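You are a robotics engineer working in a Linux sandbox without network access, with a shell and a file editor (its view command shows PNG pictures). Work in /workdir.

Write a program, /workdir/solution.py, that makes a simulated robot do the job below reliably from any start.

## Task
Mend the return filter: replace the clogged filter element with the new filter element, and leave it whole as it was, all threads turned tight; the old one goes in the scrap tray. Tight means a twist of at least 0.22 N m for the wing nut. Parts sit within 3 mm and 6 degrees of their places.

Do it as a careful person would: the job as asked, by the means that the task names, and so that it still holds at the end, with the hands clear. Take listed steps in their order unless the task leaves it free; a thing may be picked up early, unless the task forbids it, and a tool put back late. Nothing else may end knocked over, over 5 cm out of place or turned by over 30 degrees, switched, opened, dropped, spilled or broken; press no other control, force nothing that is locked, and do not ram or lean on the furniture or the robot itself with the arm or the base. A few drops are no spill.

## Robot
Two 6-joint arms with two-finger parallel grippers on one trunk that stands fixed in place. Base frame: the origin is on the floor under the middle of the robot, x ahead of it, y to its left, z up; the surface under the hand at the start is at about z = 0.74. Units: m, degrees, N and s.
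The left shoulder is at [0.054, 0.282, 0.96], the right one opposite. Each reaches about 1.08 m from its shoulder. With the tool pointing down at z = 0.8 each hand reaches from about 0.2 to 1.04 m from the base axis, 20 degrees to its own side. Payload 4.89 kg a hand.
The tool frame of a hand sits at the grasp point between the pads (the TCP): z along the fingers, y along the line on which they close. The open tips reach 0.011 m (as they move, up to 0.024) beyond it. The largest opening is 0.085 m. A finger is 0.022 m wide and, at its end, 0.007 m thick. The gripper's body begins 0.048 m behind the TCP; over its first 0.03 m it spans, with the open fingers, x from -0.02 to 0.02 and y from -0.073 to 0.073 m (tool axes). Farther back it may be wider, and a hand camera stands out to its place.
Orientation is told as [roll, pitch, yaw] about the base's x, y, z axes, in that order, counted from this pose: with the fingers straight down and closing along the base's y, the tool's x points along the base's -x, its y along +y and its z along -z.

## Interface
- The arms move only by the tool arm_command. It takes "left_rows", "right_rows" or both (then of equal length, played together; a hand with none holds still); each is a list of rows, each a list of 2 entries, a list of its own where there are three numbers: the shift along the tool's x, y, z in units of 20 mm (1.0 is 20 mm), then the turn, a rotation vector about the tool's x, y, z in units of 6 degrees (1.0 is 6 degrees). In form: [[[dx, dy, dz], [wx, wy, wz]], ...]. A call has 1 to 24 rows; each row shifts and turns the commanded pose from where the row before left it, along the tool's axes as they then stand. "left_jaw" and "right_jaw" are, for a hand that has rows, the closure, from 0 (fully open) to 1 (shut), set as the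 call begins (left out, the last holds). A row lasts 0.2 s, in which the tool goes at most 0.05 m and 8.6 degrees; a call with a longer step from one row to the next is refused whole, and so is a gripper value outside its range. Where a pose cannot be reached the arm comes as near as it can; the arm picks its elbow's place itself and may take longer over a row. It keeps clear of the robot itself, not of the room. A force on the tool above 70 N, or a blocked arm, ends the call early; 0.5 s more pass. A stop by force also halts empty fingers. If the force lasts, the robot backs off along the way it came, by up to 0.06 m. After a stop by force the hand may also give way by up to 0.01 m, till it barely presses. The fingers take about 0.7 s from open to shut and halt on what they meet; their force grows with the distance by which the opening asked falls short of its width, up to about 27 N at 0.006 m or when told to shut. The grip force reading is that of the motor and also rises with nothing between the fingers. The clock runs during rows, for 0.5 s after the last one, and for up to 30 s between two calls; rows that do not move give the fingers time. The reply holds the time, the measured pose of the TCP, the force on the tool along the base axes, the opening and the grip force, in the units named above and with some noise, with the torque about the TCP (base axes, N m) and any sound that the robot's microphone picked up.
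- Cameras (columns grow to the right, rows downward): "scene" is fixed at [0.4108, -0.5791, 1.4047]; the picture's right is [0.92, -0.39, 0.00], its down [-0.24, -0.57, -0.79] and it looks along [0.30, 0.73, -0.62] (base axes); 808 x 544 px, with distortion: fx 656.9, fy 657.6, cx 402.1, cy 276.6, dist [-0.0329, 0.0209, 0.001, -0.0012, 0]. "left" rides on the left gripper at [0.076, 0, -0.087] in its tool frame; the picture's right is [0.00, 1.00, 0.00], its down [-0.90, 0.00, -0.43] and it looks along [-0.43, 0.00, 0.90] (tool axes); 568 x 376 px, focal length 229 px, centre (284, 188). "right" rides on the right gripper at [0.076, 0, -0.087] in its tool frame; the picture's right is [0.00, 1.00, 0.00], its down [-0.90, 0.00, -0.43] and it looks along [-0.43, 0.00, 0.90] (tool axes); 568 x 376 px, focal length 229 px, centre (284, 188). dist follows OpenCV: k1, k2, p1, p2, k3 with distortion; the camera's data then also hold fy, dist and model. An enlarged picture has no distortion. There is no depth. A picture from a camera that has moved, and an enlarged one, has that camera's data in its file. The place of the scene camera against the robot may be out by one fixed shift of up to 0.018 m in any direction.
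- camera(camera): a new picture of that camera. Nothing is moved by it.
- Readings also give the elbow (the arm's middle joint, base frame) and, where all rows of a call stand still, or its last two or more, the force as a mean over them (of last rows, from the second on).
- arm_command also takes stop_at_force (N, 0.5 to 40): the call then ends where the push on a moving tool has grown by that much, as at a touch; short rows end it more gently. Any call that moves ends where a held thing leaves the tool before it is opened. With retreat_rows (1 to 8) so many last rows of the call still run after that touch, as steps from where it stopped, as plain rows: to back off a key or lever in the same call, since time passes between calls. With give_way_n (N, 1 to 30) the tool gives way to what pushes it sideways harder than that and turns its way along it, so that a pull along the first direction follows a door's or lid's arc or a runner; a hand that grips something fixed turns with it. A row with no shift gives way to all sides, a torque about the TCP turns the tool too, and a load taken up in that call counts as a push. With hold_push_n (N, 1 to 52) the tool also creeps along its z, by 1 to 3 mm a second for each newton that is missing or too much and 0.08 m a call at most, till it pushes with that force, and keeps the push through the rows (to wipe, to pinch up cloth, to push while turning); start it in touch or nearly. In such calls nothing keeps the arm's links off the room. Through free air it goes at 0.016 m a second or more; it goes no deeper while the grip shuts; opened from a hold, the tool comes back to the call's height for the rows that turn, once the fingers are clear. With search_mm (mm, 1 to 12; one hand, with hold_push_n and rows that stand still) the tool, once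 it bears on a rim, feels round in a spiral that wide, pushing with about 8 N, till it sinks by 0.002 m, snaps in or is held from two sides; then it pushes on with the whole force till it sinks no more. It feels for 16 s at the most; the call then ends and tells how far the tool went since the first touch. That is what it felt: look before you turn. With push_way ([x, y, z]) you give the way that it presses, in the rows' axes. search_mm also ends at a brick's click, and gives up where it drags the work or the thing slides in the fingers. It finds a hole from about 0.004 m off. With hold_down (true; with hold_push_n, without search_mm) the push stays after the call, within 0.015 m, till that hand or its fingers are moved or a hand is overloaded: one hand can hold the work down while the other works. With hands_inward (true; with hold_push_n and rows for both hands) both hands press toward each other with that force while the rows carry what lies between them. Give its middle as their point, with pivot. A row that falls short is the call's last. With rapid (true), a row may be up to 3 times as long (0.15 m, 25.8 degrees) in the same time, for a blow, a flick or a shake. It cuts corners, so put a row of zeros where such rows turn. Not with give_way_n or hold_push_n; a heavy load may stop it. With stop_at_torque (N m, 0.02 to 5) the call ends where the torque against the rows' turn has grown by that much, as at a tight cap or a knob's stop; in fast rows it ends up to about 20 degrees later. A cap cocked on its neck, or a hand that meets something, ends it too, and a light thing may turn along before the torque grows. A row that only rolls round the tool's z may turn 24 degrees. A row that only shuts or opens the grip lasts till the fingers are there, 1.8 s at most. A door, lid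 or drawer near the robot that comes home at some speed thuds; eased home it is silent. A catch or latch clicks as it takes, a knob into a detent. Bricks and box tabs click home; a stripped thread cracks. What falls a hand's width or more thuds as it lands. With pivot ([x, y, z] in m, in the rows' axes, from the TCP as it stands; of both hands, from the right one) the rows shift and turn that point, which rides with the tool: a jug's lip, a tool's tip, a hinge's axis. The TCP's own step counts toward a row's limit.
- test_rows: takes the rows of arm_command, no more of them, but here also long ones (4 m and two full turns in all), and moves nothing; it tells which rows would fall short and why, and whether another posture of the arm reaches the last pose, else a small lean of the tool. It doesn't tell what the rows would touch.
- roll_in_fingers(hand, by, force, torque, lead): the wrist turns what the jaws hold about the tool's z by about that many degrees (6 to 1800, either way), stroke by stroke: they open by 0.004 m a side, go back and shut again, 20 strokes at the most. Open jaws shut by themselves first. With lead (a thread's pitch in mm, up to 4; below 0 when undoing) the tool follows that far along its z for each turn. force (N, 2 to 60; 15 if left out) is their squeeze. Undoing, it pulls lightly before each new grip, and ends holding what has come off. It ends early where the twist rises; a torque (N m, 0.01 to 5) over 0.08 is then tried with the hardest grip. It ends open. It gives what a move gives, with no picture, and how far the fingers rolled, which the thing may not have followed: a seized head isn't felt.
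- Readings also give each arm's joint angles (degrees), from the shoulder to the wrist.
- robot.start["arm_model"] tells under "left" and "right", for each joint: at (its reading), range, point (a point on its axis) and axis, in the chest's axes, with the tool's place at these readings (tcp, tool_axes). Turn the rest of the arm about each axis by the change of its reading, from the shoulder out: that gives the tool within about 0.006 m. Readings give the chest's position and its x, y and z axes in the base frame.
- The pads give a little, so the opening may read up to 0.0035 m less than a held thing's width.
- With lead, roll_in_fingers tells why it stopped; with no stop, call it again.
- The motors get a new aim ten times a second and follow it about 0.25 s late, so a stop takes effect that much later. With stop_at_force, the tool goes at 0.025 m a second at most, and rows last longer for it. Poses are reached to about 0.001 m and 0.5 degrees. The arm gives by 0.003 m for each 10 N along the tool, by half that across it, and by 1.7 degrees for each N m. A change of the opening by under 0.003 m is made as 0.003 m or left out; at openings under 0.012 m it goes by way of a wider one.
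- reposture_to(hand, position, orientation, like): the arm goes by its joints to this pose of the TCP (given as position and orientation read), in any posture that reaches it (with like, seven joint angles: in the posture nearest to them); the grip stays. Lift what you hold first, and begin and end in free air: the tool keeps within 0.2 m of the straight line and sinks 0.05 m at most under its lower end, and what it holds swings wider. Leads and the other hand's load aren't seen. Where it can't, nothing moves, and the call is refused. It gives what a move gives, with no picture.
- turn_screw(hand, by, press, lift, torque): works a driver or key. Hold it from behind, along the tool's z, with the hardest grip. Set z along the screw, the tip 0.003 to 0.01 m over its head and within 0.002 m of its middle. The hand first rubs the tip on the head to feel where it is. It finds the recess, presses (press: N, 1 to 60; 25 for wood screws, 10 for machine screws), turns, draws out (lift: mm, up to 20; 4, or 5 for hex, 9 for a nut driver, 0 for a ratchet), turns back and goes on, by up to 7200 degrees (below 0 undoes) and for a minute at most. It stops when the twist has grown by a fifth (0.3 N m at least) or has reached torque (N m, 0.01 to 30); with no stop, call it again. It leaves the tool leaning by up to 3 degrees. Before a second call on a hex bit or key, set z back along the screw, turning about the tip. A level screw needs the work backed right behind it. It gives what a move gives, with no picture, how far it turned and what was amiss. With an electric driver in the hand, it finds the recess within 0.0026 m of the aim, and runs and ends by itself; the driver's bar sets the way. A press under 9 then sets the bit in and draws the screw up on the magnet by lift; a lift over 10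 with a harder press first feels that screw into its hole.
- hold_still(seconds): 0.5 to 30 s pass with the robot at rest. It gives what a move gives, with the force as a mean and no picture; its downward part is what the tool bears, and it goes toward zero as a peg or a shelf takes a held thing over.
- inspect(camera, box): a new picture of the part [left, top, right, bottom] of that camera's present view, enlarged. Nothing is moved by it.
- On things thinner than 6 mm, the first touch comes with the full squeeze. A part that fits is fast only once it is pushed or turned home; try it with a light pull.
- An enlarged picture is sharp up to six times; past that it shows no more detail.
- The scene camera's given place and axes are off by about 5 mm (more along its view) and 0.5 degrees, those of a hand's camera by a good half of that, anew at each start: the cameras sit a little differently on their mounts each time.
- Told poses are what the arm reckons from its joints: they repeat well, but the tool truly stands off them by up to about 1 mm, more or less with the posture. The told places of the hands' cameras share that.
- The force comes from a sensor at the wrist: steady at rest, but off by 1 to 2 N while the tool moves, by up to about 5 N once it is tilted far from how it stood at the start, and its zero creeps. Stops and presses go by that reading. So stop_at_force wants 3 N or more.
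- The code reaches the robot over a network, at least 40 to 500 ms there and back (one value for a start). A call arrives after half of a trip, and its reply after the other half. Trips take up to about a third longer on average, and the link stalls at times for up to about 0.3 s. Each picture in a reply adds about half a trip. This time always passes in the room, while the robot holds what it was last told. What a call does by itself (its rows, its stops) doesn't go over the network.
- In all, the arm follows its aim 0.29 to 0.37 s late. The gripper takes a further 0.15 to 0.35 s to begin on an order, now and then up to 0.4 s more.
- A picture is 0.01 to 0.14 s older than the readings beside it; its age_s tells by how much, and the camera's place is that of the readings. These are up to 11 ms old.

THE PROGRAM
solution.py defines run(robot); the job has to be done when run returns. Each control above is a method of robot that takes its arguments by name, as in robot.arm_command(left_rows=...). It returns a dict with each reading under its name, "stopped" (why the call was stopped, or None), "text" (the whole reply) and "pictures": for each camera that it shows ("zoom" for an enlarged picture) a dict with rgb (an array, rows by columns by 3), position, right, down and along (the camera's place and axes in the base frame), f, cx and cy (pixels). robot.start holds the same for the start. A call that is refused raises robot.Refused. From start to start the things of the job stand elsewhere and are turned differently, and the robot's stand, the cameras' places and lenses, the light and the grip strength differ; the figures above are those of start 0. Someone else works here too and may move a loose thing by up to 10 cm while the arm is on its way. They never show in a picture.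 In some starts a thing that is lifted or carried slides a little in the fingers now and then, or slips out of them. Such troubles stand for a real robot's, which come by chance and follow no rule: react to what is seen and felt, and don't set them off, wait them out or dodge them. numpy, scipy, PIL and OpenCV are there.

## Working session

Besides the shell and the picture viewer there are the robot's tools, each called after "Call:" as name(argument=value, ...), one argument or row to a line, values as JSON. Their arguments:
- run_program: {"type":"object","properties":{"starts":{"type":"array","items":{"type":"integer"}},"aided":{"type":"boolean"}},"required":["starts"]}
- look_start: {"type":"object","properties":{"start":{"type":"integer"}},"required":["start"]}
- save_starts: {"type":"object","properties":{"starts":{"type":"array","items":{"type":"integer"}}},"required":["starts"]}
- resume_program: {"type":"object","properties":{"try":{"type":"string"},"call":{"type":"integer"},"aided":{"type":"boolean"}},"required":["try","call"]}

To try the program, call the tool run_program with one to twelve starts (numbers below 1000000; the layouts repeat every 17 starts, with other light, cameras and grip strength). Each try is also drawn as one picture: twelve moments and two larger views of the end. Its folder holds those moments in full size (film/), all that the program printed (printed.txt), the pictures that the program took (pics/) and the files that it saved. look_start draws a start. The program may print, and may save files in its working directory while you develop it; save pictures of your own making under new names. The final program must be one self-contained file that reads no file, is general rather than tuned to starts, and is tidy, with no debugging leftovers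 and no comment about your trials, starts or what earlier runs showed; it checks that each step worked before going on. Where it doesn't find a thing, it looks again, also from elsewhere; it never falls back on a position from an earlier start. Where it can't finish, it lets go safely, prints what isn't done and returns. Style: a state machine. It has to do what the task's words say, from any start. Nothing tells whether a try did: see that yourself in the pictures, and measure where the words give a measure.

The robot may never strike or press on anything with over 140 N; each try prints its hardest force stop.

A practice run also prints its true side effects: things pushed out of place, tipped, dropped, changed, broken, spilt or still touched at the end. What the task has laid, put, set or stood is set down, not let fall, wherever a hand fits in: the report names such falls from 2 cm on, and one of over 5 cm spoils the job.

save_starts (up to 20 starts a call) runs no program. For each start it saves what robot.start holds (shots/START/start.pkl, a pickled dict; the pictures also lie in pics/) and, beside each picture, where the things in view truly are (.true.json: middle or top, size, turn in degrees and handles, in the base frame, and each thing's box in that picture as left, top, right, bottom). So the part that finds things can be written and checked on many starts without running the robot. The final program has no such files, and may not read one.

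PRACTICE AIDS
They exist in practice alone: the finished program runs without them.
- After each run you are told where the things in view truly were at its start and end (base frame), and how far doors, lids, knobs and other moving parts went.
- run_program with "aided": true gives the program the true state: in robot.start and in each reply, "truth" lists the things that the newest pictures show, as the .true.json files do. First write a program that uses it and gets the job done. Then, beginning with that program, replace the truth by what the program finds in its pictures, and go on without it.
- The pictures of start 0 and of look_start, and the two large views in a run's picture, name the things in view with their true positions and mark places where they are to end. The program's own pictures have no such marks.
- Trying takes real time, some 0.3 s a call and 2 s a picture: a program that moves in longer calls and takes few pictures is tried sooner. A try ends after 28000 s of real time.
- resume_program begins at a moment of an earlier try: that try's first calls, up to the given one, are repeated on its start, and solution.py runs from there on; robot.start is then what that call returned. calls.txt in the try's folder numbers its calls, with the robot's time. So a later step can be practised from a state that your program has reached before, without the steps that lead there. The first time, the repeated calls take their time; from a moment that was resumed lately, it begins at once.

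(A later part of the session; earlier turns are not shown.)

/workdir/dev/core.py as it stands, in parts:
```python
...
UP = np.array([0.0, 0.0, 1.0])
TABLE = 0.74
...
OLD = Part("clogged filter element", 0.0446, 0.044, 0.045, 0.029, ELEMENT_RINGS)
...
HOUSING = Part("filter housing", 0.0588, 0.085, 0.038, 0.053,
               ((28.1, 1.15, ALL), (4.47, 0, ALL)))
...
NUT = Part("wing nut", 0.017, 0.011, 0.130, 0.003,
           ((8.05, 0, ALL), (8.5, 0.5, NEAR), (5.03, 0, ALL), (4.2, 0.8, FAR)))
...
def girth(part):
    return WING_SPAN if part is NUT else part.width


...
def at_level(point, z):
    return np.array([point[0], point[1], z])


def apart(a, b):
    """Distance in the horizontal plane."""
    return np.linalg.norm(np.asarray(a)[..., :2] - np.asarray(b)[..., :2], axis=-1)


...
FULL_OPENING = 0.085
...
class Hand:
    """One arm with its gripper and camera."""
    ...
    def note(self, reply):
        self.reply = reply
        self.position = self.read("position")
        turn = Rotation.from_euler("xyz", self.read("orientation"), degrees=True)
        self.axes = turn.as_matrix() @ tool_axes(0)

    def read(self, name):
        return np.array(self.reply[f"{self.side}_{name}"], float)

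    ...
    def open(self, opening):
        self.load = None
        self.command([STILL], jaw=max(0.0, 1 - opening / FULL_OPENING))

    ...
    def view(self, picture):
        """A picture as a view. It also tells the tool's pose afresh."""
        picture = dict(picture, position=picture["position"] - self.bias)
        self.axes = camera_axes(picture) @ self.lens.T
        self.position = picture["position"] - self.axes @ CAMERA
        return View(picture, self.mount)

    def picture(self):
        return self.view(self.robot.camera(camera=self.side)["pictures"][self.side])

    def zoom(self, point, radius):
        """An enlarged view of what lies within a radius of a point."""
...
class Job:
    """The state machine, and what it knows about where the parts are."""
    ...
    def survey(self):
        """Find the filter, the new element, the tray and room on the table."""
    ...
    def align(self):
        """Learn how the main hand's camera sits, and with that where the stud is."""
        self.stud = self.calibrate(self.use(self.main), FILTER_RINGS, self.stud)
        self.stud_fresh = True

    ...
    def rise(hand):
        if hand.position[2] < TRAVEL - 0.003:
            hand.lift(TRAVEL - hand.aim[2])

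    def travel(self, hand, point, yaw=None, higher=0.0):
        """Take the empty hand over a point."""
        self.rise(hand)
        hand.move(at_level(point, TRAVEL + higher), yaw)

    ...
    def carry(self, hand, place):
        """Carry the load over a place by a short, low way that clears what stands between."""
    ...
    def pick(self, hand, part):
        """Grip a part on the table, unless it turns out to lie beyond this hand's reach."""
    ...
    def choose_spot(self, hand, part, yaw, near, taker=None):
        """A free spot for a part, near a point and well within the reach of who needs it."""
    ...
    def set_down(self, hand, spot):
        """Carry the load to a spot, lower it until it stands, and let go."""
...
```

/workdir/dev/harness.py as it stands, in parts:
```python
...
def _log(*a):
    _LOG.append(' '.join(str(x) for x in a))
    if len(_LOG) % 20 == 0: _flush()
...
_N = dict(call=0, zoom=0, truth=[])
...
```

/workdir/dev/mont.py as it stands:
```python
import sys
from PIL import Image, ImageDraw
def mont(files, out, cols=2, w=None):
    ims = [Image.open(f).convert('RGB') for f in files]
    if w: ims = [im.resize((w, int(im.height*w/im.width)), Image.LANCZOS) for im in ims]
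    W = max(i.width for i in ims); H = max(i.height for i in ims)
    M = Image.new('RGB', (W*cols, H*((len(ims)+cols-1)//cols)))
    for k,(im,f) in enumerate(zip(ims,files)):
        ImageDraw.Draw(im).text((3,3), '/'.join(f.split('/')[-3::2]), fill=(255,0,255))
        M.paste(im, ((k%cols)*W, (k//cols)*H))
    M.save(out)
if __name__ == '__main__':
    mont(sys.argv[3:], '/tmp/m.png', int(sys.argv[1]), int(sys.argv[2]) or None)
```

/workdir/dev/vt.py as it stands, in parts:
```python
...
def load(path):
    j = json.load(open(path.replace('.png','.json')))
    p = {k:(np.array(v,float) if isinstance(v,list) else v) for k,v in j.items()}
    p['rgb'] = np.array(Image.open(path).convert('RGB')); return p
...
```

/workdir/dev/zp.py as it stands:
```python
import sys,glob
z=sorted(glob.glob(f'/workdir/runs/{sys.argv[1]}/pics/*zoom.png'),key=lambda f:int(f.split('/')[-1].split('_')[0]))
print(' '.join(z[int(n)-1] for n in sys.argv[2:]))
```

```bash
cd /workdir; cp dev/core.py dev/core_014.py; for s in 4 11; do echo == $s; grep -B14 -A22 -m1 'SETBACK' runs/014_start$s/log.txt | cut -c1-210; done; echo == 10;  grep -B14 -A3 -m1 'SETBACK' runs/014_start10/log.txt | cut -c1-210; grep -h HOLD runs/014_*/log.txt | awk '{print}' | grep -v 'slid=-\?0\.[0-4]' | cut -c1-200
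```

```text
== 4
>> grasp left element spring
163 t=228 l n2 d=[ 0.4  0.1 42.8] w=[0. 0. 0.] p=[0.8364, 0.0894, 0.8854] o=[-0.1, 0.0, -0.1] F=[-0.2, 0.4, 0.1] Tz=0.01 op=0.0376 g=0.0  
164 t=230 l n4 d=[ 0.  -0.2 14.5] w=[0. 0. 0.] _force=6.00 p=[0.8368, 0.0894, 0.8709] o=[-0.1, -0.1, -0.1] F=[0.4, 0.3, 0.4] Tz=0.0 op=0.0376 g=0.0  
165 t=231 l n1 d=[0 0 0] w=[0 0 0] ft_jaw=1.00 p=[0.8368, 0.0894, 0.871] o=[-0.1, -0.1, -0.1] F=[-0.1, 0.2, 0.4] Tz=0.0 op=0.018 g=35.8  
166 inspect z31 [239, 194, 336, 258]
      FIT SPRING z31 score=0.63 c=[0.8366 0.0883 0.857 ] dg=[ 0.29 -0.61  0.  ] T [0.836, 0.089, 0.851] [0.845, 0.857] tilt 0
167 t=233 l n4 d=[  0.   0. -12.] w=[0. 0. 0.] p=[0.8366, 0.0893, 0.8831] o=[-0.1, -0.1, -0.1] F=[0.2, 0.2, -0.3] Tz=-0.04 op=0.018 g=35.6  
>> set_down left
>> carry left
168 t=234 l n2 d=[  0.   0. -38.] w=[0. 0. 0.] p=[0.837, 0.0893, 0.9206] o=[-0.1, 0.0, -0.1] F=[0.4, 0.3, -0.5] Tz=0.0 op=0.018 g=35.7  
169 t=235 l n1 d=[17.6 -8.9 -0.1] w=[0. 0. 0.] p=[0.8185, 0.0799, 0.9211] o=[-0.1, -0.1, -0.1] F=[0.4, 0.4, -0.2] Tz=-0.01 op=0.018 g=35.8  
170 t=236 l n1 d=[ 6.8 -3.4  1.5] w=[0. 0. 0.] p=[0.8127, 0.0764, 0.9198] o=[-0.1, -0.1, -0.1] F=[0.5, 0.8, 0.2] Tz=0.0 op=0.018 g=35.7  
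171 t=238 l n6 d=[111.9 -56.6 131.6] w=[0. 0. 0.] p=[0.7008, 0.02, 0.7888] o=[-0.1, -0.1, -0.1] F=[0.5, 0.5, 0.3] Tz=0.03 op=0.018 g=35.8  
172 t=241 l n16 d=[ 0.   0.  27.6] w=[0. 0. 0.] _force=4.00 p=[0.7009, 0.0202, 0.7761] o=[0.0, 0.0, -0.1] F=[0.3, 0.4, 1.2] Tz=-0.01 op=0.0 g=26.5 STOP stopped in row 10 (left hand): the force on the tool chang
!! SETBACK set_down the element spring slipped out
>> recover
173 t=243 l n0 d=0 w=0 econds=2.00 p=[0.701, 0.0201, 0.7761] o=[-0.1, -0.1, -0.1] F=[0.0, 0.1, 0.7] Tz=-0.01 op=0.0 g=26.1  
174 t=245 l n1 d=[0 0 0] w=[0 0 0] ft_jaw=0.55 p=[0.7004, 0.0206, 0.7757] o=[-0.1, -0.1, -0.1] F=[0.2, 0.0, 0.1] Tz=0.0 op=0.0381 g=0.0  
175 t=246 l n5 d=[   0.     0.  -151.9] w=[0. 0. 0.] p=[0.7007, 0.02, 0.9277] o=[-0.1, -0.1, -0.1] F=[0.3, 0.4, -0.6] Tz=-0.01 op=0.0381 g=0.1  
>> locate left element spring
176 t=248 l n3 d=[-70.2   0.   -0.2] w=[0. 0. 0.] p=[0.7702, 0.0209, 0.9275] o=[-0.1, 0.1, -0.1] F=[-0.1, 0.3, 0.1] Tz=0.01 op=0.0381 g=0.0  
177 inspect z32 [234, 44, 336, 111]
      FIT SPRING z32 score=0.79 c=[0.702  0.0199 0.752 ] dg=[ 1.01 -0.15  0.  ] T [0.701, 0.021, 0.746] [0.74, 0.752] tilt 0
>> strip
178 t=249 l n1 d=[0 0 0] w=[0 0 0] ft_jaw=0.39 p=[0.7711, 0.0204, 0.9278] o=[-0.1, 0.0, -0.1] F=[-0.1, 0.3, 0.1] Tz=0.0 op=0.052 g=0.0  
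>> choose_spot left magnet ring
179 t=251 l n5 d=[ 80.6 149.5  -0.3] w=[0. 0. 0.] p=[0.6905, 0.1703, 0.9281] o=[-0.2, -0.1, -0.1] F=[0.6, 0.1, 0.3] Tz=-0.01 op=0.052 g=0.1  
180 camera z32 
181 t=253 l n5 d=[-146.   -81.3    0.1] w=[0. 0. 0.] p=[0.8362, 0.0882, 0.9282] o=[0.0, 0.1, -0.1] F=[0.1, 0.3, 0.2] Tz=0.01 op=0.052 g=0.1  
182 inspect z33 [241, 167, 336, 230]
      FIT STUD z33 score=0.88 c=[0.8362 0.0889 0.881 ] dg=[-0.05 -0.08  0.  ] T [0.835, 0.089, 0.814] [0.748, 0.881] tilt 0
183 inspect z34 [241, 145, 335, 207]
      FIT MAGNET z34 score=0.67 c=[0.8365 0.0885 0.845 ] dg=[ 0.3  -0.34  0.  ] T [0.836, 0.089, 0.841] [0.837, 0.845] tilt 0
>> grasp left magnet ring
184 t=254 l n2 d=[-0.3  0.1 55.6] w=[0. 0. 0.] p=[0.8365, 0.0882, 0.8731] o=[-0.1, 0.0, -0.1] F=[-0.1, 0.2, 0.5] Tz=0.02 op=0.052 g=0.0  
185 t=256 l n3 d=[-0.   0.1 10.7] w=[0. 0. 0.] _force=6.00 p=[0.8367, 0.0881, 0.8626] o=[-0.1, 0.0, -0.1] F=[0.1, 0.6, 0.8] Tz=0.02 op=0.052 g=0.2  
186 t=258 l n1 d=[0 0 0] w=[0 0 0] ft_jaw=1.00 p=[0.8364, 0.0886, 0.8627] o=[0.1, -0.1, -0.1] F=[1.3, 2.7, 0.6] Tz=0.0 op=0.032 g=36.0  
== 11
      FIT SPRING z31 score=0.64 c=[0.8353 0.1392 0.857 ] dg=[0.21 0.18 0.  ] T [0.835, 0.14, 0.851] [0.845, 0.857] tilt 0
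>> grasp left element spring
168 t=286 l n2 d=[ 0.2 -0.7 42.2] w=[0. 0. 0.] p=[0.8355, 0.1386, 0.8857] o=[0.0, 0.0, -0.1] F=[-0.8, 0.4, 0.9] Tz=0.01 op=0.0384 g=0.1  
169 t=288 l n4 d=[ 0.1  0.1 14.6] w=[0. 0. 0.] _force=6.00 p=[0.8357, 0.1387, 0.8713] o=[0.0, 0.0, -0.1] F=[-0.4, 0.2, 0.9] Tz=0.02 op=0.0384 g=0.0  
170 t=290 l n1 d=[0 0 0] w=[0 0 0] ft_jaw=1.00 p=[0.8358, 0.1387, 0.8715] o=[0.0, 0.0, -0.1] F=[-0.4, 0.2, 1.0] Tz=0.01 op=0.018 g=27.9  
171 inspect z32 [233, 201, 328, 264]
      FIT SPRING z32 score=0.59 c=[0.8348 0.1383 0.857 ] dg=[-0.35 -0.64  0.  ] T [0.835, 0.139, 0.851] [0.845, 0.857] tilt 0
172 t=292 l n4 d=[  0.   0. -12.] w=[0. 0. 0.] p=[0.8357, 0.1388, 0.883] o=[0.0, 0.0, -0.1] F=[-1.0, 0.3, 0.5] Tz=-0.01 op=0.018 g=27.8  
>> set_down left
>> carry left
173 t=294 l n2 d=[  0.    0.  -38.3] w=[0. 0. 0.] p=[0.8356, 0.1389, 0.9213] o=[0.0, 0.0, -0.1] F=[-0.6, 0.5, 0.1] Tz=-0.01 op=0.018 g=27.4  
174 t=295 l n1 d=[ 16.9 -10.1  -0. ] w=[0. 0. 0.] p=[0.8184, 0.1286, 0.9219] o=[0.0, -0.1, -0.1] F=[-0.1, 0.3, 0.7] Tz=-0.01 op=0.018 g=28.0  
175 t=296 l n1 d=[ 6.7 -4.   1.7] w=[0. 0. 0.] p=[0.8114, 0.1247, 0.9196] o=[0.0, 0.0, -0.1] F=[-0.1, 0.6, 0.5] Tz=0.01 op=0.018 g=28.0  
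176 t=298 l n5 d=[ 91.  -54.7 131.4] w=[0. 0. 0.] p=[0.721, 0.0695, 0.7887] o=[0.0, -0.1, -0.1] F=[0.0, 0.6, 1.3] Tz=0.01 op=0.0 g=22.5 STOP stopped in row 5 (left hand): the held thing left the tool; the comma
!! SETBACK carry the element spring slipped out
>> recover
177 t=301 l n0 d=0 w=0 econds=2.00 p=[0.721, 0.0697, 0.7887] o=[0.0, 0.0, -0.1] F=[-0.4, 0.6, 1.3] Tz=0.01 op=0.0 g=22.1  
178 t=303 l n1 d=[0 0 0] w=[0 0 0] ft_jaw=0.55 p=[0.721, 0.0697, 0.7887] o=[0.0, 0.0, -0.1] F=[-0.1, 0.6, 1.0] Tz=0.01 op=0.038 g=0.0  
179 t=305 l n4 d=[   0.     0.  -139.3] w=[0. 0. 0.] p=[0.7206, 0.0701, 0.9276] o=[0.0, 0.0, -0.1] F=[-0.6, 0.7, 0.3] Tz=-0.02 op=0.038 g=0.1  
>> locate left element spring
180 t=306 l n3 d=[-70.2  -0.2  -0.2] w=[0. 0. 0.] p=[0.7905, 0.0694, 0.9285] o=[0.0, 0.1, -0.2] F=[-0.7, 0.1, 1.0] Tz=0.01 op=0.038 g=0.1  
181 inspect z33 [232, 51, 331, 116]
      FIT SPRING z33 score=0.49 c=[0.7296 0.0844 0.752 ] dg=[ 8.6  14.71  0.  ] T [0.732, 0.084, 0.746] [0.74, 0.752] tilt 0
>> strip
182 t=308 l n1 d=[0 0 0] w=[0 0 0] ft_jaw=0.39 p=[0.7905, 0.0695, 0.9285] o=[0.0, 0.0, -0.1] F=[-0.8, 0.3, 1.3] Tz=0.02 op=0.052 g=0.1  
>> choose_spot left magnet ring
183 t=310 l n6 d=[ 90.8 160.4   0.2] w=[0. 0. 0.] p=[0.7006, 0.2299, 0.9282] o=[-0.2, -0.1, -0.1] F=[-0.2, 0.0, 0.7] Tz=0.0 op=0.052 g=0.0  
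184 camera z33 
185 t=313 l n5 d=[-134.7  -91.     0.1] w=[0. 0. 0.] p=[0.8345, 0.1382, 0.928] o=[0.0, 0.1, -0.2] F=[-1.0, 0.2, 0.4] Tz=-0.01 op=0.052 g=0.2  
186 inspect z34 [234, 174, 329, 237]
      FIT STUD z34 score=0.89 c=[0.835  0.1392 0.881 ] dg=[-0.12  0.18  0.  ] T [0.835, 0.14, 0.814] [0.748, 0.881] tilt 0
187 inspect z35 [235, 151, 329, 213]
      FIT MAGNET z35 score=0.69 c=[0.8348 0.1392 0.845 ] dg=[-0.14  0.03  0.  ] T [0.835, 0.14, 0.841] [0.837, 0.845] tilt 0
>> grasp left magnet ring
188 t=316 l n2 d=[-0.1  0.7 55.5] w=[0. 0. 0.] p=[0.8349, 0.1393, 0.873] o=[0.0, 0.0, -0.1] F=[-0.4, 0.1, 1.0] Tz=0.01 op=0.052 g=0.1  
189 t=317 l n3 d=[ 0.  -0.  10.7] w=[0. 0. 0.] _force=6.00 p=[0.8349, 0.1391, 0.8623] o=[0.0, 0.0, -0.1] F=[-0.6, 0.4, 1.2] Tz=0.01 op=0.052 g=0.0  
190 t=320 l n1 d=[0 0 0] w=[0 0 0] ft_jaw=1.00 p=[0.8348, 0.1391, 0.8622] o=[-0.1, 0.0, -0.1] F=[-0.8, 0.7, 1.3] Tz=0.01 op=0.032 g=27.4  
== 10
367 inspect z71 [211, 156, 361, 255]
      FIT HOUSING z71 score=0.94 c=[0.6895 0.0699 0.825 ] dg=[ 0.28 -0.14  0.  ] T [0.69, 0.069, 0.783] [0.74, 0.825] tilt 0
>> grasp right filter housing
368 t=540 r n1 d=[-0.3  0.  21.7] w=[0. 0. 0.] p=[0.6895, 0.0697, 0.8482] o=[0.1, 0.0, 0.1] F=[-0.5, 0.1, 1.5] Tz=0.0 op=0.0787 g=0.1  
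369 t=543 r n9 d=[-0.   0.1 36. ] w=[0. 0. 0.] _force=6.00 p=[0.6895, 0.0698, 0.8122] o=[0.1, 0.0, 0.1] F=[-0.6, -0.3, 1.8] Tz=0.0 op=0.0783 g=0.0  
370 t=545 r n1 d=[0 0 0] w=[0 0 0] ht_jaw=1.00 p=[0.6895, 0.0698, 0.8126] o=[0.1, 0.0, 0.1] F=[-1.1, 0.0, 1.5] Tz=0.01 op=0.0589 g=28.9  
371 inspect z72 [196, 213, 377, 333]
      FIT HOUSING z72 score=0.77 c=[0.69   0.0694 0.825 ] dg=[ 0.51 -0.57  0.  ] T [0.69, 0.069, 0.783] [0.74, 0.825] tilt 0
>> carry right
372 t=546 r n1 d=[  0.    0.  -22.1] w=[0. 0. 0.] p=[0.69, 0.0701, 0.8348] o=[0.1, 0.0, 0.1] F=[-0.7, -0.1, 0.6] Tz=-0.01 op=0.0597 g=0.7  
373 t=548 r n5 d=[ -30.7  -88.9 -132.8] w=[0. 0. 0.] p=[0.7207, -0.0192, 0.9671] o=[0.1, 0.1, 0.1] F=[-0.6, 0.5, -0.5] Tz=-0.01 op=0.0589 g=29.5  
374 t=550 r n2 d=[-14.1 -40.5  -0.2] w=[0. 0. 0.] p=[0.734, -0.0593, 0.9679] o=[0.0, 0.0, 0.1] F=[-1.3, 0.8, 0.4] Tz=-0.02 op=0.0589 g=29.8  
375 inspect z73 [165, 164, 406, 322]
      HOLD filter housing held=[-0.7  -0.23 72.35] slid=0.0 [([0.718, -0.06, 0.919], 27)] [ 0.7344 -0.06    0.8954]
!! SETBACK build the filter housing has shifted in the fingers
>> recover
376 t=553 r n0 d=0 w=0 econds=2.00 p=[0.7342, -0.0592, 0.9677] o=[-0.1, -0.1, 0.0] F=[-0.7, 0.4, -0.3] Tz=-0.01 op=0.0589 g=30.0  
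>> choose_spot right filter housing
```

```bash
cd /workdir; grep -A28 -m1 'SETBACK' runs/014_start10/log.txt | cut -c1-210; python3 dev/mont.py 3 0 $(python3 dev/zp.py 014_start10 72 73 74); echo; grep -c . runs/014_*/log.txt | head -1; echo "grip glitches while loaded:"; python3 - <<'E'
import re,glob
for f in sorted(glob.glob('runs/014_*/log.txt')):
    L=open(f).read().split('\n'); prev=None
    for i,l in enumerate(L):
        m=re.search(r'op=([\d.]+) g=([\d.]+)',l)
        if not m: continue
        op,g=map(float,m.groups())
        if prev and 'jaw=' not in l and prev[1]>20 and (g<20 or abs(op-prev[0])>0.0006) and 'w=[0. 0. 0.]' in l: print(f[5:17],l[:150])
        prev=(op,g)
E
```

```text
!! SETBACK build the filter housing has shifted in the fingers
>> recover
376 t=553 r n0 d=0 w=0 econds=2.00 p=[0.7342, -0.0592, 0.9677] o=[-0.1, -0.1, 0.0] F=[-0.7, 0.4, -0.3] Tz=-0.01 op=0.0589 g=30.0  
>> choose_spot right filter housing
>> set_down right
>> carry right
377 t=554 r n2 d=[20.5 37.7  0.2] w=[0. 0. 0.] p=[0.7144, -0.0221, 0.9678] o=[-0.1, -0.1, 0.0] F=[-0.4, -0.1, -0.5] Tz=-0.02 op=0.0589 g=30.1  
378 t=556 r n5 d=[ 44.9  82.3 133.2] w=[0. 0. 0.] p=[0.6697, 0.06, 0.8387] o=[-0.5, -0.5, 0.1] F=[1.0, -2.9, 9.2] Tz=0.02 op=0.0589 g=29.2  
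379 t=557 r n18 d=[ 0.   0.  31.4] w=[0. 0. 0.] _force=4.00 p=[0.6694, 0.061, 0.8375] o=[0.0, -0.1, 0.1] F=[-0.4, 0.0, -0.5] Tz=0.0 op=0.0589 g=29.8 STOP stopped in row 4 (right hand): the force on the tool cha
380 t=559 r n17 d=[ 0.   0.  30.2] w=[0. 0. 0.] _force=4.00 p=[0.6691, 0.0606, 0.8375] o=[0.0, -0.2, 0.0] F=[-0.1, 0.5, 1.1] Tz=0.0 op=0.0589 g=30.3 STOP stopped in row 3 (right hand): the force on the tool cha
381 t=560 r n1 d=[0 0 0] w=[0 0 0] ht_jaw=0.07 p=[0.6691, 0.0606, 0.8375] o=[0.0, -0.2, 0.0] F=[-0.6, 0.2, 0.9] Tz=0.0 op=0.079 g=0.0  
382 t=562 r n3 d=[  0.    0.  -90.5] w=[0. 0. 0.] p=[0.6686, 0.0604, 0.9282] o=[0.0, -0.2, 0.0] F=[-0.9, 0.1, 0.7] Tz=-0.02 op=0.079 g=0.1  
>> build
383 t=563 r n4 d=[ -66.4 -120.2    0.1] w=[0. 0. 0.] p=[0.7351, -0.0599, 0.928] o=[0.1, -0.1, 0.1] F=[-0.8, 0.9, 1.2] Tz=0.0 op=0.079 g=0.1  
384 inspect z74 [238, 178, 333, 240]
      FIT STUD z74 score=0.73 c=[ 0.7355 -0.0597  0.881 ] dg=[ 0.26 -0.01  0.  ] T [0.735, -0.061, 0.814] [0.748, 0.881] tilt 0
>> pick right filter housing
385 t=565 r n1 d=[0 0 0] w=[0 0 0] ht_jaw=0.07 p=[0.735, -0.0596, 0.9279] o=[0.0, -0.2, 0.1] F=[-0.9, 0.9, 1.5] Tz=-0.01 op=0.079 g=0.1  
>> locate right filter housing
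386 t=566 r n4 d=[ -4.9 120.2   0. ] w=[0. 0. 0.] p=[0.7397, 0.0603, 0.928] o=[-0.2, -0.2, 0.0] F=[-0.5, 0.4, 1.1] Tz=-0.01 op=0.079 g=0.1  
387 inspect z75 [185, 14, 387, 148]
      FIT HOUSING z75 score=0.08 c=[0.6773 0.0481 0.825 ] dg=[  7.29 -12.23   0.  ] T [0.616, 0.053, 0.783] [0.74, 0.825] tilt 0
388 inspect z76 [0, 0, 568, 376]
      likely_places [[0.618, 0.054]]
389 inspect z77 [166, 0, 386, 146]
      FIT HOUSING z77 score=0.48 c=[0.6155 0.0536 0.825 ] dg=[-2.5  -0.09  0.  ] T [0.616, 0.053, 0.783] [0.74, 0.825] tilt 0
390 t=569 r n4 d=[124.4  -6.8   0. ] w=[0. 0. 0.] p=[0.6152, 0.0533, 0.9276] o=[0.0, -0.3, 0.0] F=[-0.2, 0.5, 1.2] Tz=-0.01 op=0.079 g=0.0  
391 t=570 r n2 d=[-0.1  0.1 57.8] w=[0. 0. 0.] p=[0.6157, 0.0537, 0.8702] o=[-0.1, -0.1, 0.0] F=[-0.8, 0.2, 1.7] Tz=0.01 op=0.079 g=0.0  
392 inspect z78 [210, 155, 361, 254]

runs/014_start0/log.txt:799
grip glitches while loaded:
014_start10/ 372 t=546 r n1 d=[  0.    0.  -22.1] w=[0. 0. 0.] p=[0.69, 0.0701, 0.8348] o=[0.1, 0.0, 0.1] F=[-0.7, -0.1, 0.6] Tz=-0.01 op=0.0597 g=0.7  
014_start11/ 176 t=298 l n5 d=[ 91.  -54.7 131.4] w=[0. 0. 0.] p=[0.721, 0.0695, 0.7887] o=[0.0, -0.1, -0.1] F=[0.0, 0.6, 1.3] Tz=0.01 op=0.0 g=22.5 STOP stopped i
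014_start4/l 172 t=241 l n16 d=[ 0.   0.  27.6] w=[0. 0. 0.] _force=4.00 p=[0.7009, 0.0202, 0.7761] o=[0.0, 0.0, -0.1] F=[0.3, 0.4, 1.2] Tz=-0.01 op=0.0 g=26.5 STO
```

View /tmp/m.png

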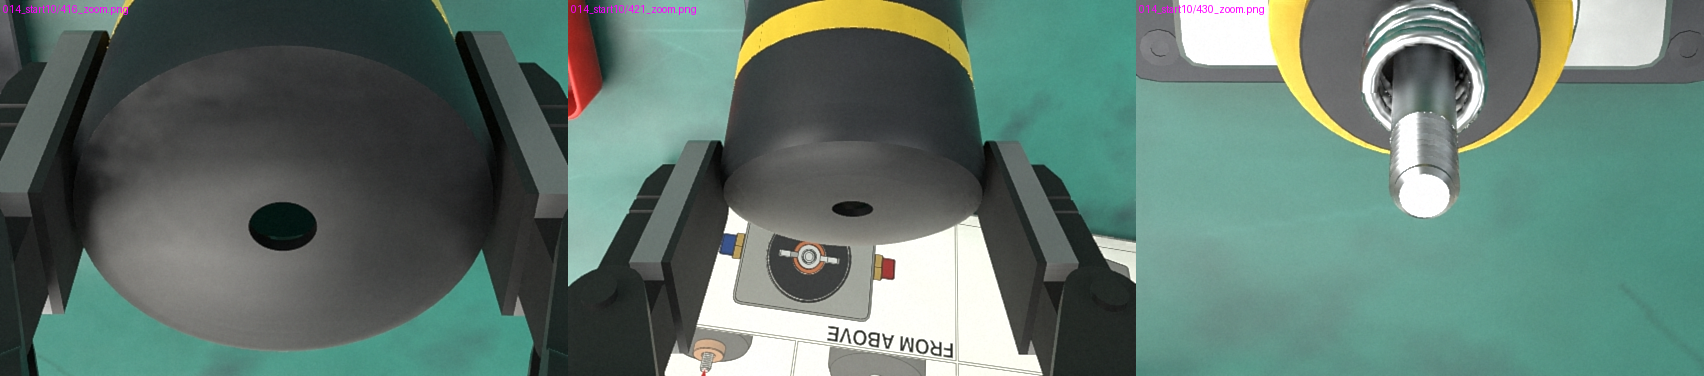

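```bash
cd /workdir; cat dev/vt.py | head -40; cat dev/zp.py; sed -n '/BUILD/,$p' /dev/null; grep -n -A42 -m1 '>> locate left filter housing' runs/013_start6/log.txt | grep -v '^.*t=' | cut -c1-170 | head -40; ls runs/013_start6/pics | sed -n '1,3p;200,204p'
```

```text
import json, numpy as np, cv2
from PIL import Image
def load(path):
    j = json.load(open(path.replace('.png','.json')))
    p = {k:(np.array(v,float) if isinstance(v,list) else v) for k,v in j.items()}
    p['rgb'] = np.array(Image.open(path).convert('RGB')); return p
def rectify(p, c, z, half, n=600):
    g = np.linspace(-half, half, n)
    X, Y = np.meshgrid(c[0]+g, c[1]+g, indexing='ij')
    d = np.stack([X,Y,np.full_like(X,z)],-1)-p['position']
    w = d@p['along']
    u = p['cx']+p['f']*(d@p['right'])/w-0.5; v = p['cy']+p['f']*(d@p['down'])/w-0.5
    return cv2.remap(p['rgb'], u.astype('f4'), v.astype('f4'), cv2.INTER_CUBIC)
import sys,glob
z=sorted(glob.glob(f'/workdir/runs/{sys.argv[1]}/pics/*zoom.png'),key=lambda f:int(f.split('/')[-1].split('_')[0]))
print(' '.join(z[int(n)-1] for n in sys.argv[2:]))
551:>> locate left filter housing
553-391 inspect z70 [188, 15, 384, 144]
554-      FIT HOUSING z70 score=0.00 c=[0.7215 0.2283 0.825 ] dg=[-8.73  8.47  0.  ] T [0.575, -0.096, 0.769] [0.737, 0.802] tilt 90
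555-392 inspect z71 [0, 0, 568, 376]
556-      likely_places []
558-394 inspect z72 [237, 158, 332, 221]
559-      FIT HOUSING z72 score=0.00 c=[0.7427 0.2143 0.825 ] dg=[12.39 -5.48  0.  ] T [0.575, -0.096, 0.769] [0.737, 0.802] tilt 90
560-395 inspect z73 [0, 0, 568, 376]
561-      likely_places [[0.573, -0.003], [0.826, 0.003], [0.683, -0.057], [0.576, -0.021]]
562-396 inspect z74 [29, 28, 141, 102]
563-      FIT HOUSING z74 score=0.23 c=[ 0.5735 -0.0044  0.825 ] dg=[ 0.24 -1.26  0.  ] T [0.575, -0.096, 0.769] [0.737, 0.802] tilt 90
564-397 inspect z75 [101, 213, 195, 276]
565-      FIT HOUSING z75 score=0.33 c=[0.831  0.0013 0.825 ] dg=[ 4.7  -1.51  0.  ] T [0.575, -0.096, 0.769] [0.737, 0.802] tilt 90
566-398 inspect z76 [28, 128, 123, 190]
567-      FIT HOUSING z76 score=0.20 c=[ 0.6824 -0.0582  0.825 ] dg=[-0.89 -1.05  0.  ] T [0.575, -0.096, 0.769] [0.737, 0.802] tilt 90
568-399 inspect z77 [15, 31, 126, 105]
569-      FIT HOUSING z77 score=0.24 c=[ 0.5764 -0.0208  0.825 ] dg=[0.15 0.4  0.  ] T [0.575, -0.096, 0.769] [0.737, 0.802] tilt 90
571-401 inspect z78 [103, 111, 219, 188]
572-      FIT HOUSING z78 score=0.03 c=[0.718  0.2281 0.825 ] dg=[-12.25   8.29   0.  ] T [0.575, -0.096, 0.769] [0.737, 0.802] tilt 90
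573-402 inspect z79 [0, 0, 568, 376]
574-      likely_places []
576-404 inspect z80 [350, 111, 467, 188]
577-      FIT HOUSING z80 score=0.00 c=[0.7163 0.2191 0.825 ] dg=[-13.97  -0.7    0.  ] T [0.575, -0.096, 0.769] [0.737, 0.802] tilt 90
578-405 inspect z81 [0, 0, 568, 376]
579-      likely_places [[0.691, 0.098], [0.843, -0.015], [0.678, 0.09], [0.692, 0.08]]
580-406 inspect z82 [166, 201, 260, 264]
581-      FIT HOUSING z82 score=0.31 c=[ 0.8439 -0.0156  0.825 ] dg=[ 0.61 -0.46  0.  ] T [0.575, -0.096, 0.769] [0.737, 0.802] tilt 90
583-408 inspect z83 [237, 229, 332, 292]
584-      FIT HOUSING z83 score=0.06 c=[0.7357 0.2059 0.825 ] dg=[  5.46 -13.88   0.  ] T [0.575, -0.096, 0.769] [0.737, 0.802] tilt 90
585-409 inspect z84 [50, 54, 519, 364]
586-      likely_places [[0.664, -0.072], [0.948, 0.087], [0.552, -0.021]]
587-410 inspect z85 [47, 197, 142, 259]
588-      FIT HOUSING z85 score=0.20 c=[ 0.6645 -0.073   0.825 ] dg=[ 0.2  -0.78  0.  ] T [0.575, -0.096, 0.769] [0.737, 0.802] tilt 90
589-411 inspect z86 [173, 310, 268, 373]
590-      FIT HOUSING z86 score=0.28 c=[0.9507 0.0868 0.825 ] dg=[ 2.45 -0.06  0.  ] T [0.575, -0.096, 0.769] [0.737, 0.802] tilt 90
591-412 inspect z87 [56, 127, 150, 189]
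592-      FIT HOUSING z87 score=0.24 c=[ 0.5521 -0.0221  0.825 ] dg=[-0.14 -0.91  0.  ] T [0.575, -0.096, 0.769] [0.737, 0.802] tilt 90
593-!! SETBACK locate the filter housing is not to be seen
000_left.json
000_left.png
000_right.json
452_zoom.png
453_zoom.json
453_zoom.png
454_zoom.json
454_zoom.png
```

```bash
cd /workdir; python3 dev/mont.py 3 0 $(python3 dev/zp.py 013_start6 73 74 79) $(python3 dev/zp.py 012_start10 129 130) $(python3 dev/zp.py 012_start16 36) $(python3 dev/zp.py 011_start15 87) $(python3 dev/zp.py 014_start11 33)  $(python3 dev/zp.py 014_start10 76)
```

```text
(no output)
```

View /tmp/m.png

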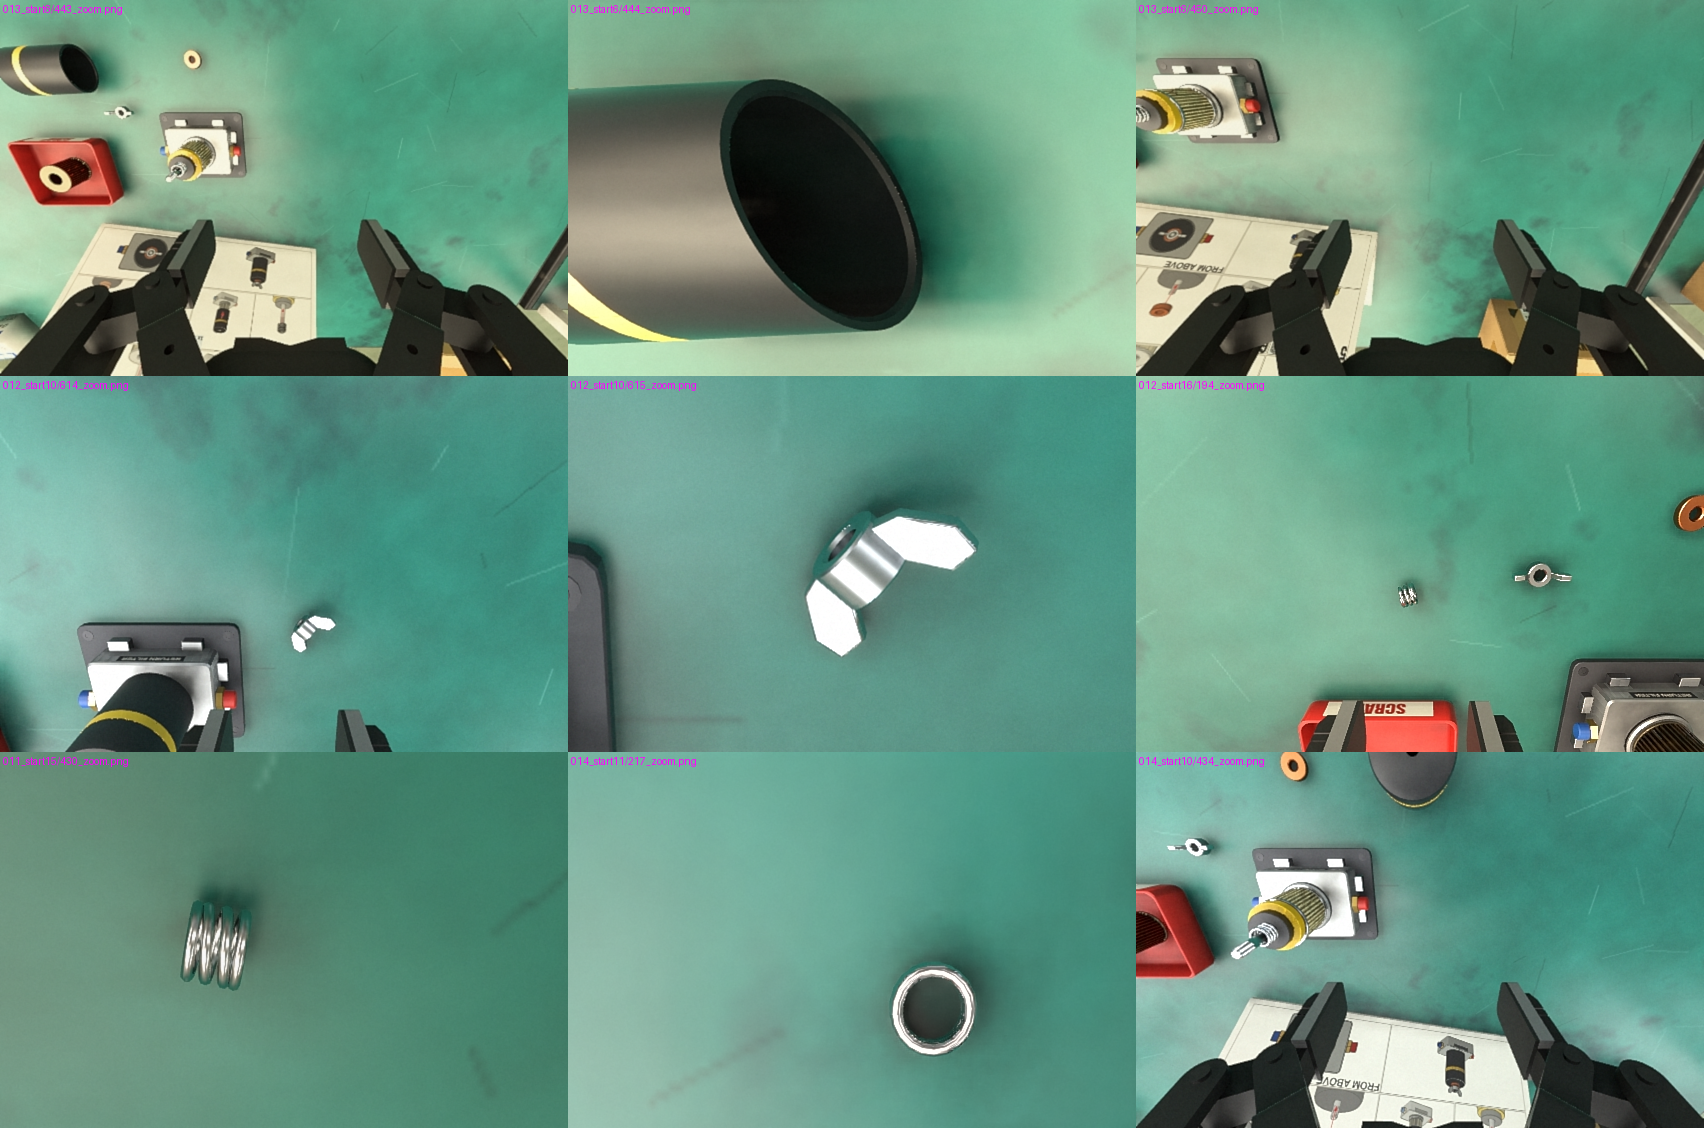

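```bash
cd /workdir; python3 - <<'E'
import pickle,sys
sys.path.insert(0,'/workdir')
import solution
for run,name in (('013_start6','HOUSING'),('013_start1','HOUSING'),('012_start10','NUT'),('012_start16','SPRING')):
    F=pickle.load(open(f'runs/{run}/fits.pkl','rb'))
    t=[f['truth'] for f in F if f['name']==name and f['truth'] and f['truth'].get('tilt',0)>45]
    print(run,t[-1] if t else None)
E
```

```text
013_start6 {'name': 'filter housing', 'centre': [0.575, -0.096, 0.769], 'size': [0.059, 0.059, 0.085], 'yaw': -177.0, 'tilt': 90, 'foot_top_z': [0.737, 0.802]}
013_start1 {'name': 'filter housing', 'centre': [0.734, -0.287, 0.77], 'size': [0.059, 0.059, 0.085], 'yaw': -173.0, 'tilt': 90, 'foot_top_z': [0.737, 0.802]}
012_start10 {'name': 'wing nut', 'centre': [0.685, 0.059, 0.749], 'size': [0.042, 0.017, 0.019], 'yaw': 139.0, 'tilt': 90, 'foot_top_z': [0.734, 0.763]}
012_start16 {'name': 'element spring', 'centre': [0.725, -0.26, 0.749], 'size': [0.018, 0.018, 0.012], 'yaw': -164.0, 'tilt': 90, 'foot_top_z': [0.739, 0.759]}
```

```bash
cd /workdir; cat > dev/drop.py <<'E'


# ======== drop experiment (practice only) ========
import random as _rnd
_D = dict(armed=None, recs=[])
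_mv = Hand.move
class _Dropped(Exception): pass
def _move(h, target, *a, **k):
    if h.load and _D['armed'] is not None and not k.get('stop_at_force'):
        L = np.linalg.norm(target - h.aim)
        if _D['armed'] > L:
            _D['armed'] -= L
        else:
            mid = h.aim + (target - h.aim) * _D['armed'] / max(L, 1e-6)
            _D['armed'] = None
            _mv(h, mid)
            part = h.load; h.load = None
            _D['at'] = h.position + h.hold; _D['dir'] = (target - mid)
            cmd = h.command
            h.command = lambda rows, jaw=None, **s: cmd(rows, jaw=1 - (part.width + 0.0015) / FULL_OPENING, **s)
            try: _mv(h, target)
            except Setback as e: _log('dropmove', e)
            finally: del h.command
            raise _Dropped()
    return _mv(h, target, *a, **k)
Hand.move = _move
def _truth(name):
    t = [t for t in _N['truth'] if t['name'] == name]
    return t[0] if t else None
def _after(job, hand, part, phase):
    hand.note(job.robot.hold_still(seconds=3))
    hand.open(0.07); job.rise(hand)
    lost = _D['at']; pics = []
    def rec(kind, view):
        pics.append(dict(kind=kind, picture=view.picture, mount=hand.mount, truth=list(_N['truth'])))
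    t = None
    for x, y, hi in ((0.07, 0, 0.1), (-0.1, 0, 0.15), (0.05, 0.25, 0.15), (0.05, -0.25, 0.15)):
        job.travel(hand, lost + (x, y, 0), yaw=0, higher=hi)
        rec('wide', hand.picture()); t = _truth(part.name)
        if t: break
    if t and t['centre'][2] > 0.7:
        c = np.array(t['centre']) + np.random.uniform(-0.004, 0.004, 3) * (1, 1, 0)
        for x, y, hi in ((0.07, 0, 0.0), (0.0, 0, 0)):
            job.travel(hand, c + (x, y, 0), yaw=0, higher=hi)
            rec('wide', hand.picture())
            rec('close', hand.zoom(c, max(girth(part), part.face) * 0.75 + 0.015))
        t = _truth(part.name) or t
    _D['recs'].append(dict(part=part.name, phase=phase, at=lost, truth=t, pics=pics, stud=job.stud, lying={p.name: f for p, f in job.lying.items()}, tray=job.tray))
    _pk.dump(_D['recs'], open('drops.pkl', 'wb'))
    _log('DROP', part.name, phase, 'h=%.3f' % (lost[2] - TABLE), 'fromstud=%.3f' % apart(lost, job.stud), t and (t['centre'], 'tilt', t['tilt'], 'rolled %.3f' % apart(t['centre'], lost)))
    return t
def _exp(robot):
    job = Job(robot); job.survey(); job.align(); hand = job.main
    _rnd.seed(int(1e6 * job.stud[0]))
    while job.stack:
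        part = job.stack[-1]; phase = 'strip'
        _D['armed'] = _rnd.uniform(0.06, 0.24) + 0.06 * (part in (HOUSING, OLD))
        try:
            (job.undo if part is NUT else job.strip)()
            if part is OLD: job.set_down(hand, job.choose_spot(hand, part, 0, job.stud))
            t = dict(centre=job.lying[part] + part.face / 2 * UP, tilt=0)
        except _Dropped:
            t = _after(job, hand, part, phase)
        for k in range(2):
            if t is None or t['centre'][2] < 0.7: job.lying.pop(part, None); break
            if apart(t['centre'], job.stud) < 0.004 and t['tilt'] < 5 and part is not NUT:
                job.stack.append(part); break
            job.lying[part] = at_level(t['centre'], TABLE)
            if 5 < t['tilt'] < 175 or t['centre'][2] > TABLE + part.face / 2 + 0.006 or k == 1: break
            _D['armed'] = None
            try:
                job.pick(hand, part)
                if hand.load is not part: break
                _D['armed'] = _rnd.uniform(0.02, 0.17)
                job.carry(hand, job.stud)
                _D['armed'] = None
                job.set_down(hand, job.choose_spot(hand, part, hand.yaw, job.stud)); break
            except _Dropped:
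                t = _after(job, hand, part, 'build')
            except Setback as e:
                _log('exp', e); hand.open(0.08); job.rise(hand); break
_run = _exp
E
cat dev/core.py dev/harness.py dev/drop.py > solution.py; python3 -c "import solution"
```

```text
(no output)
```

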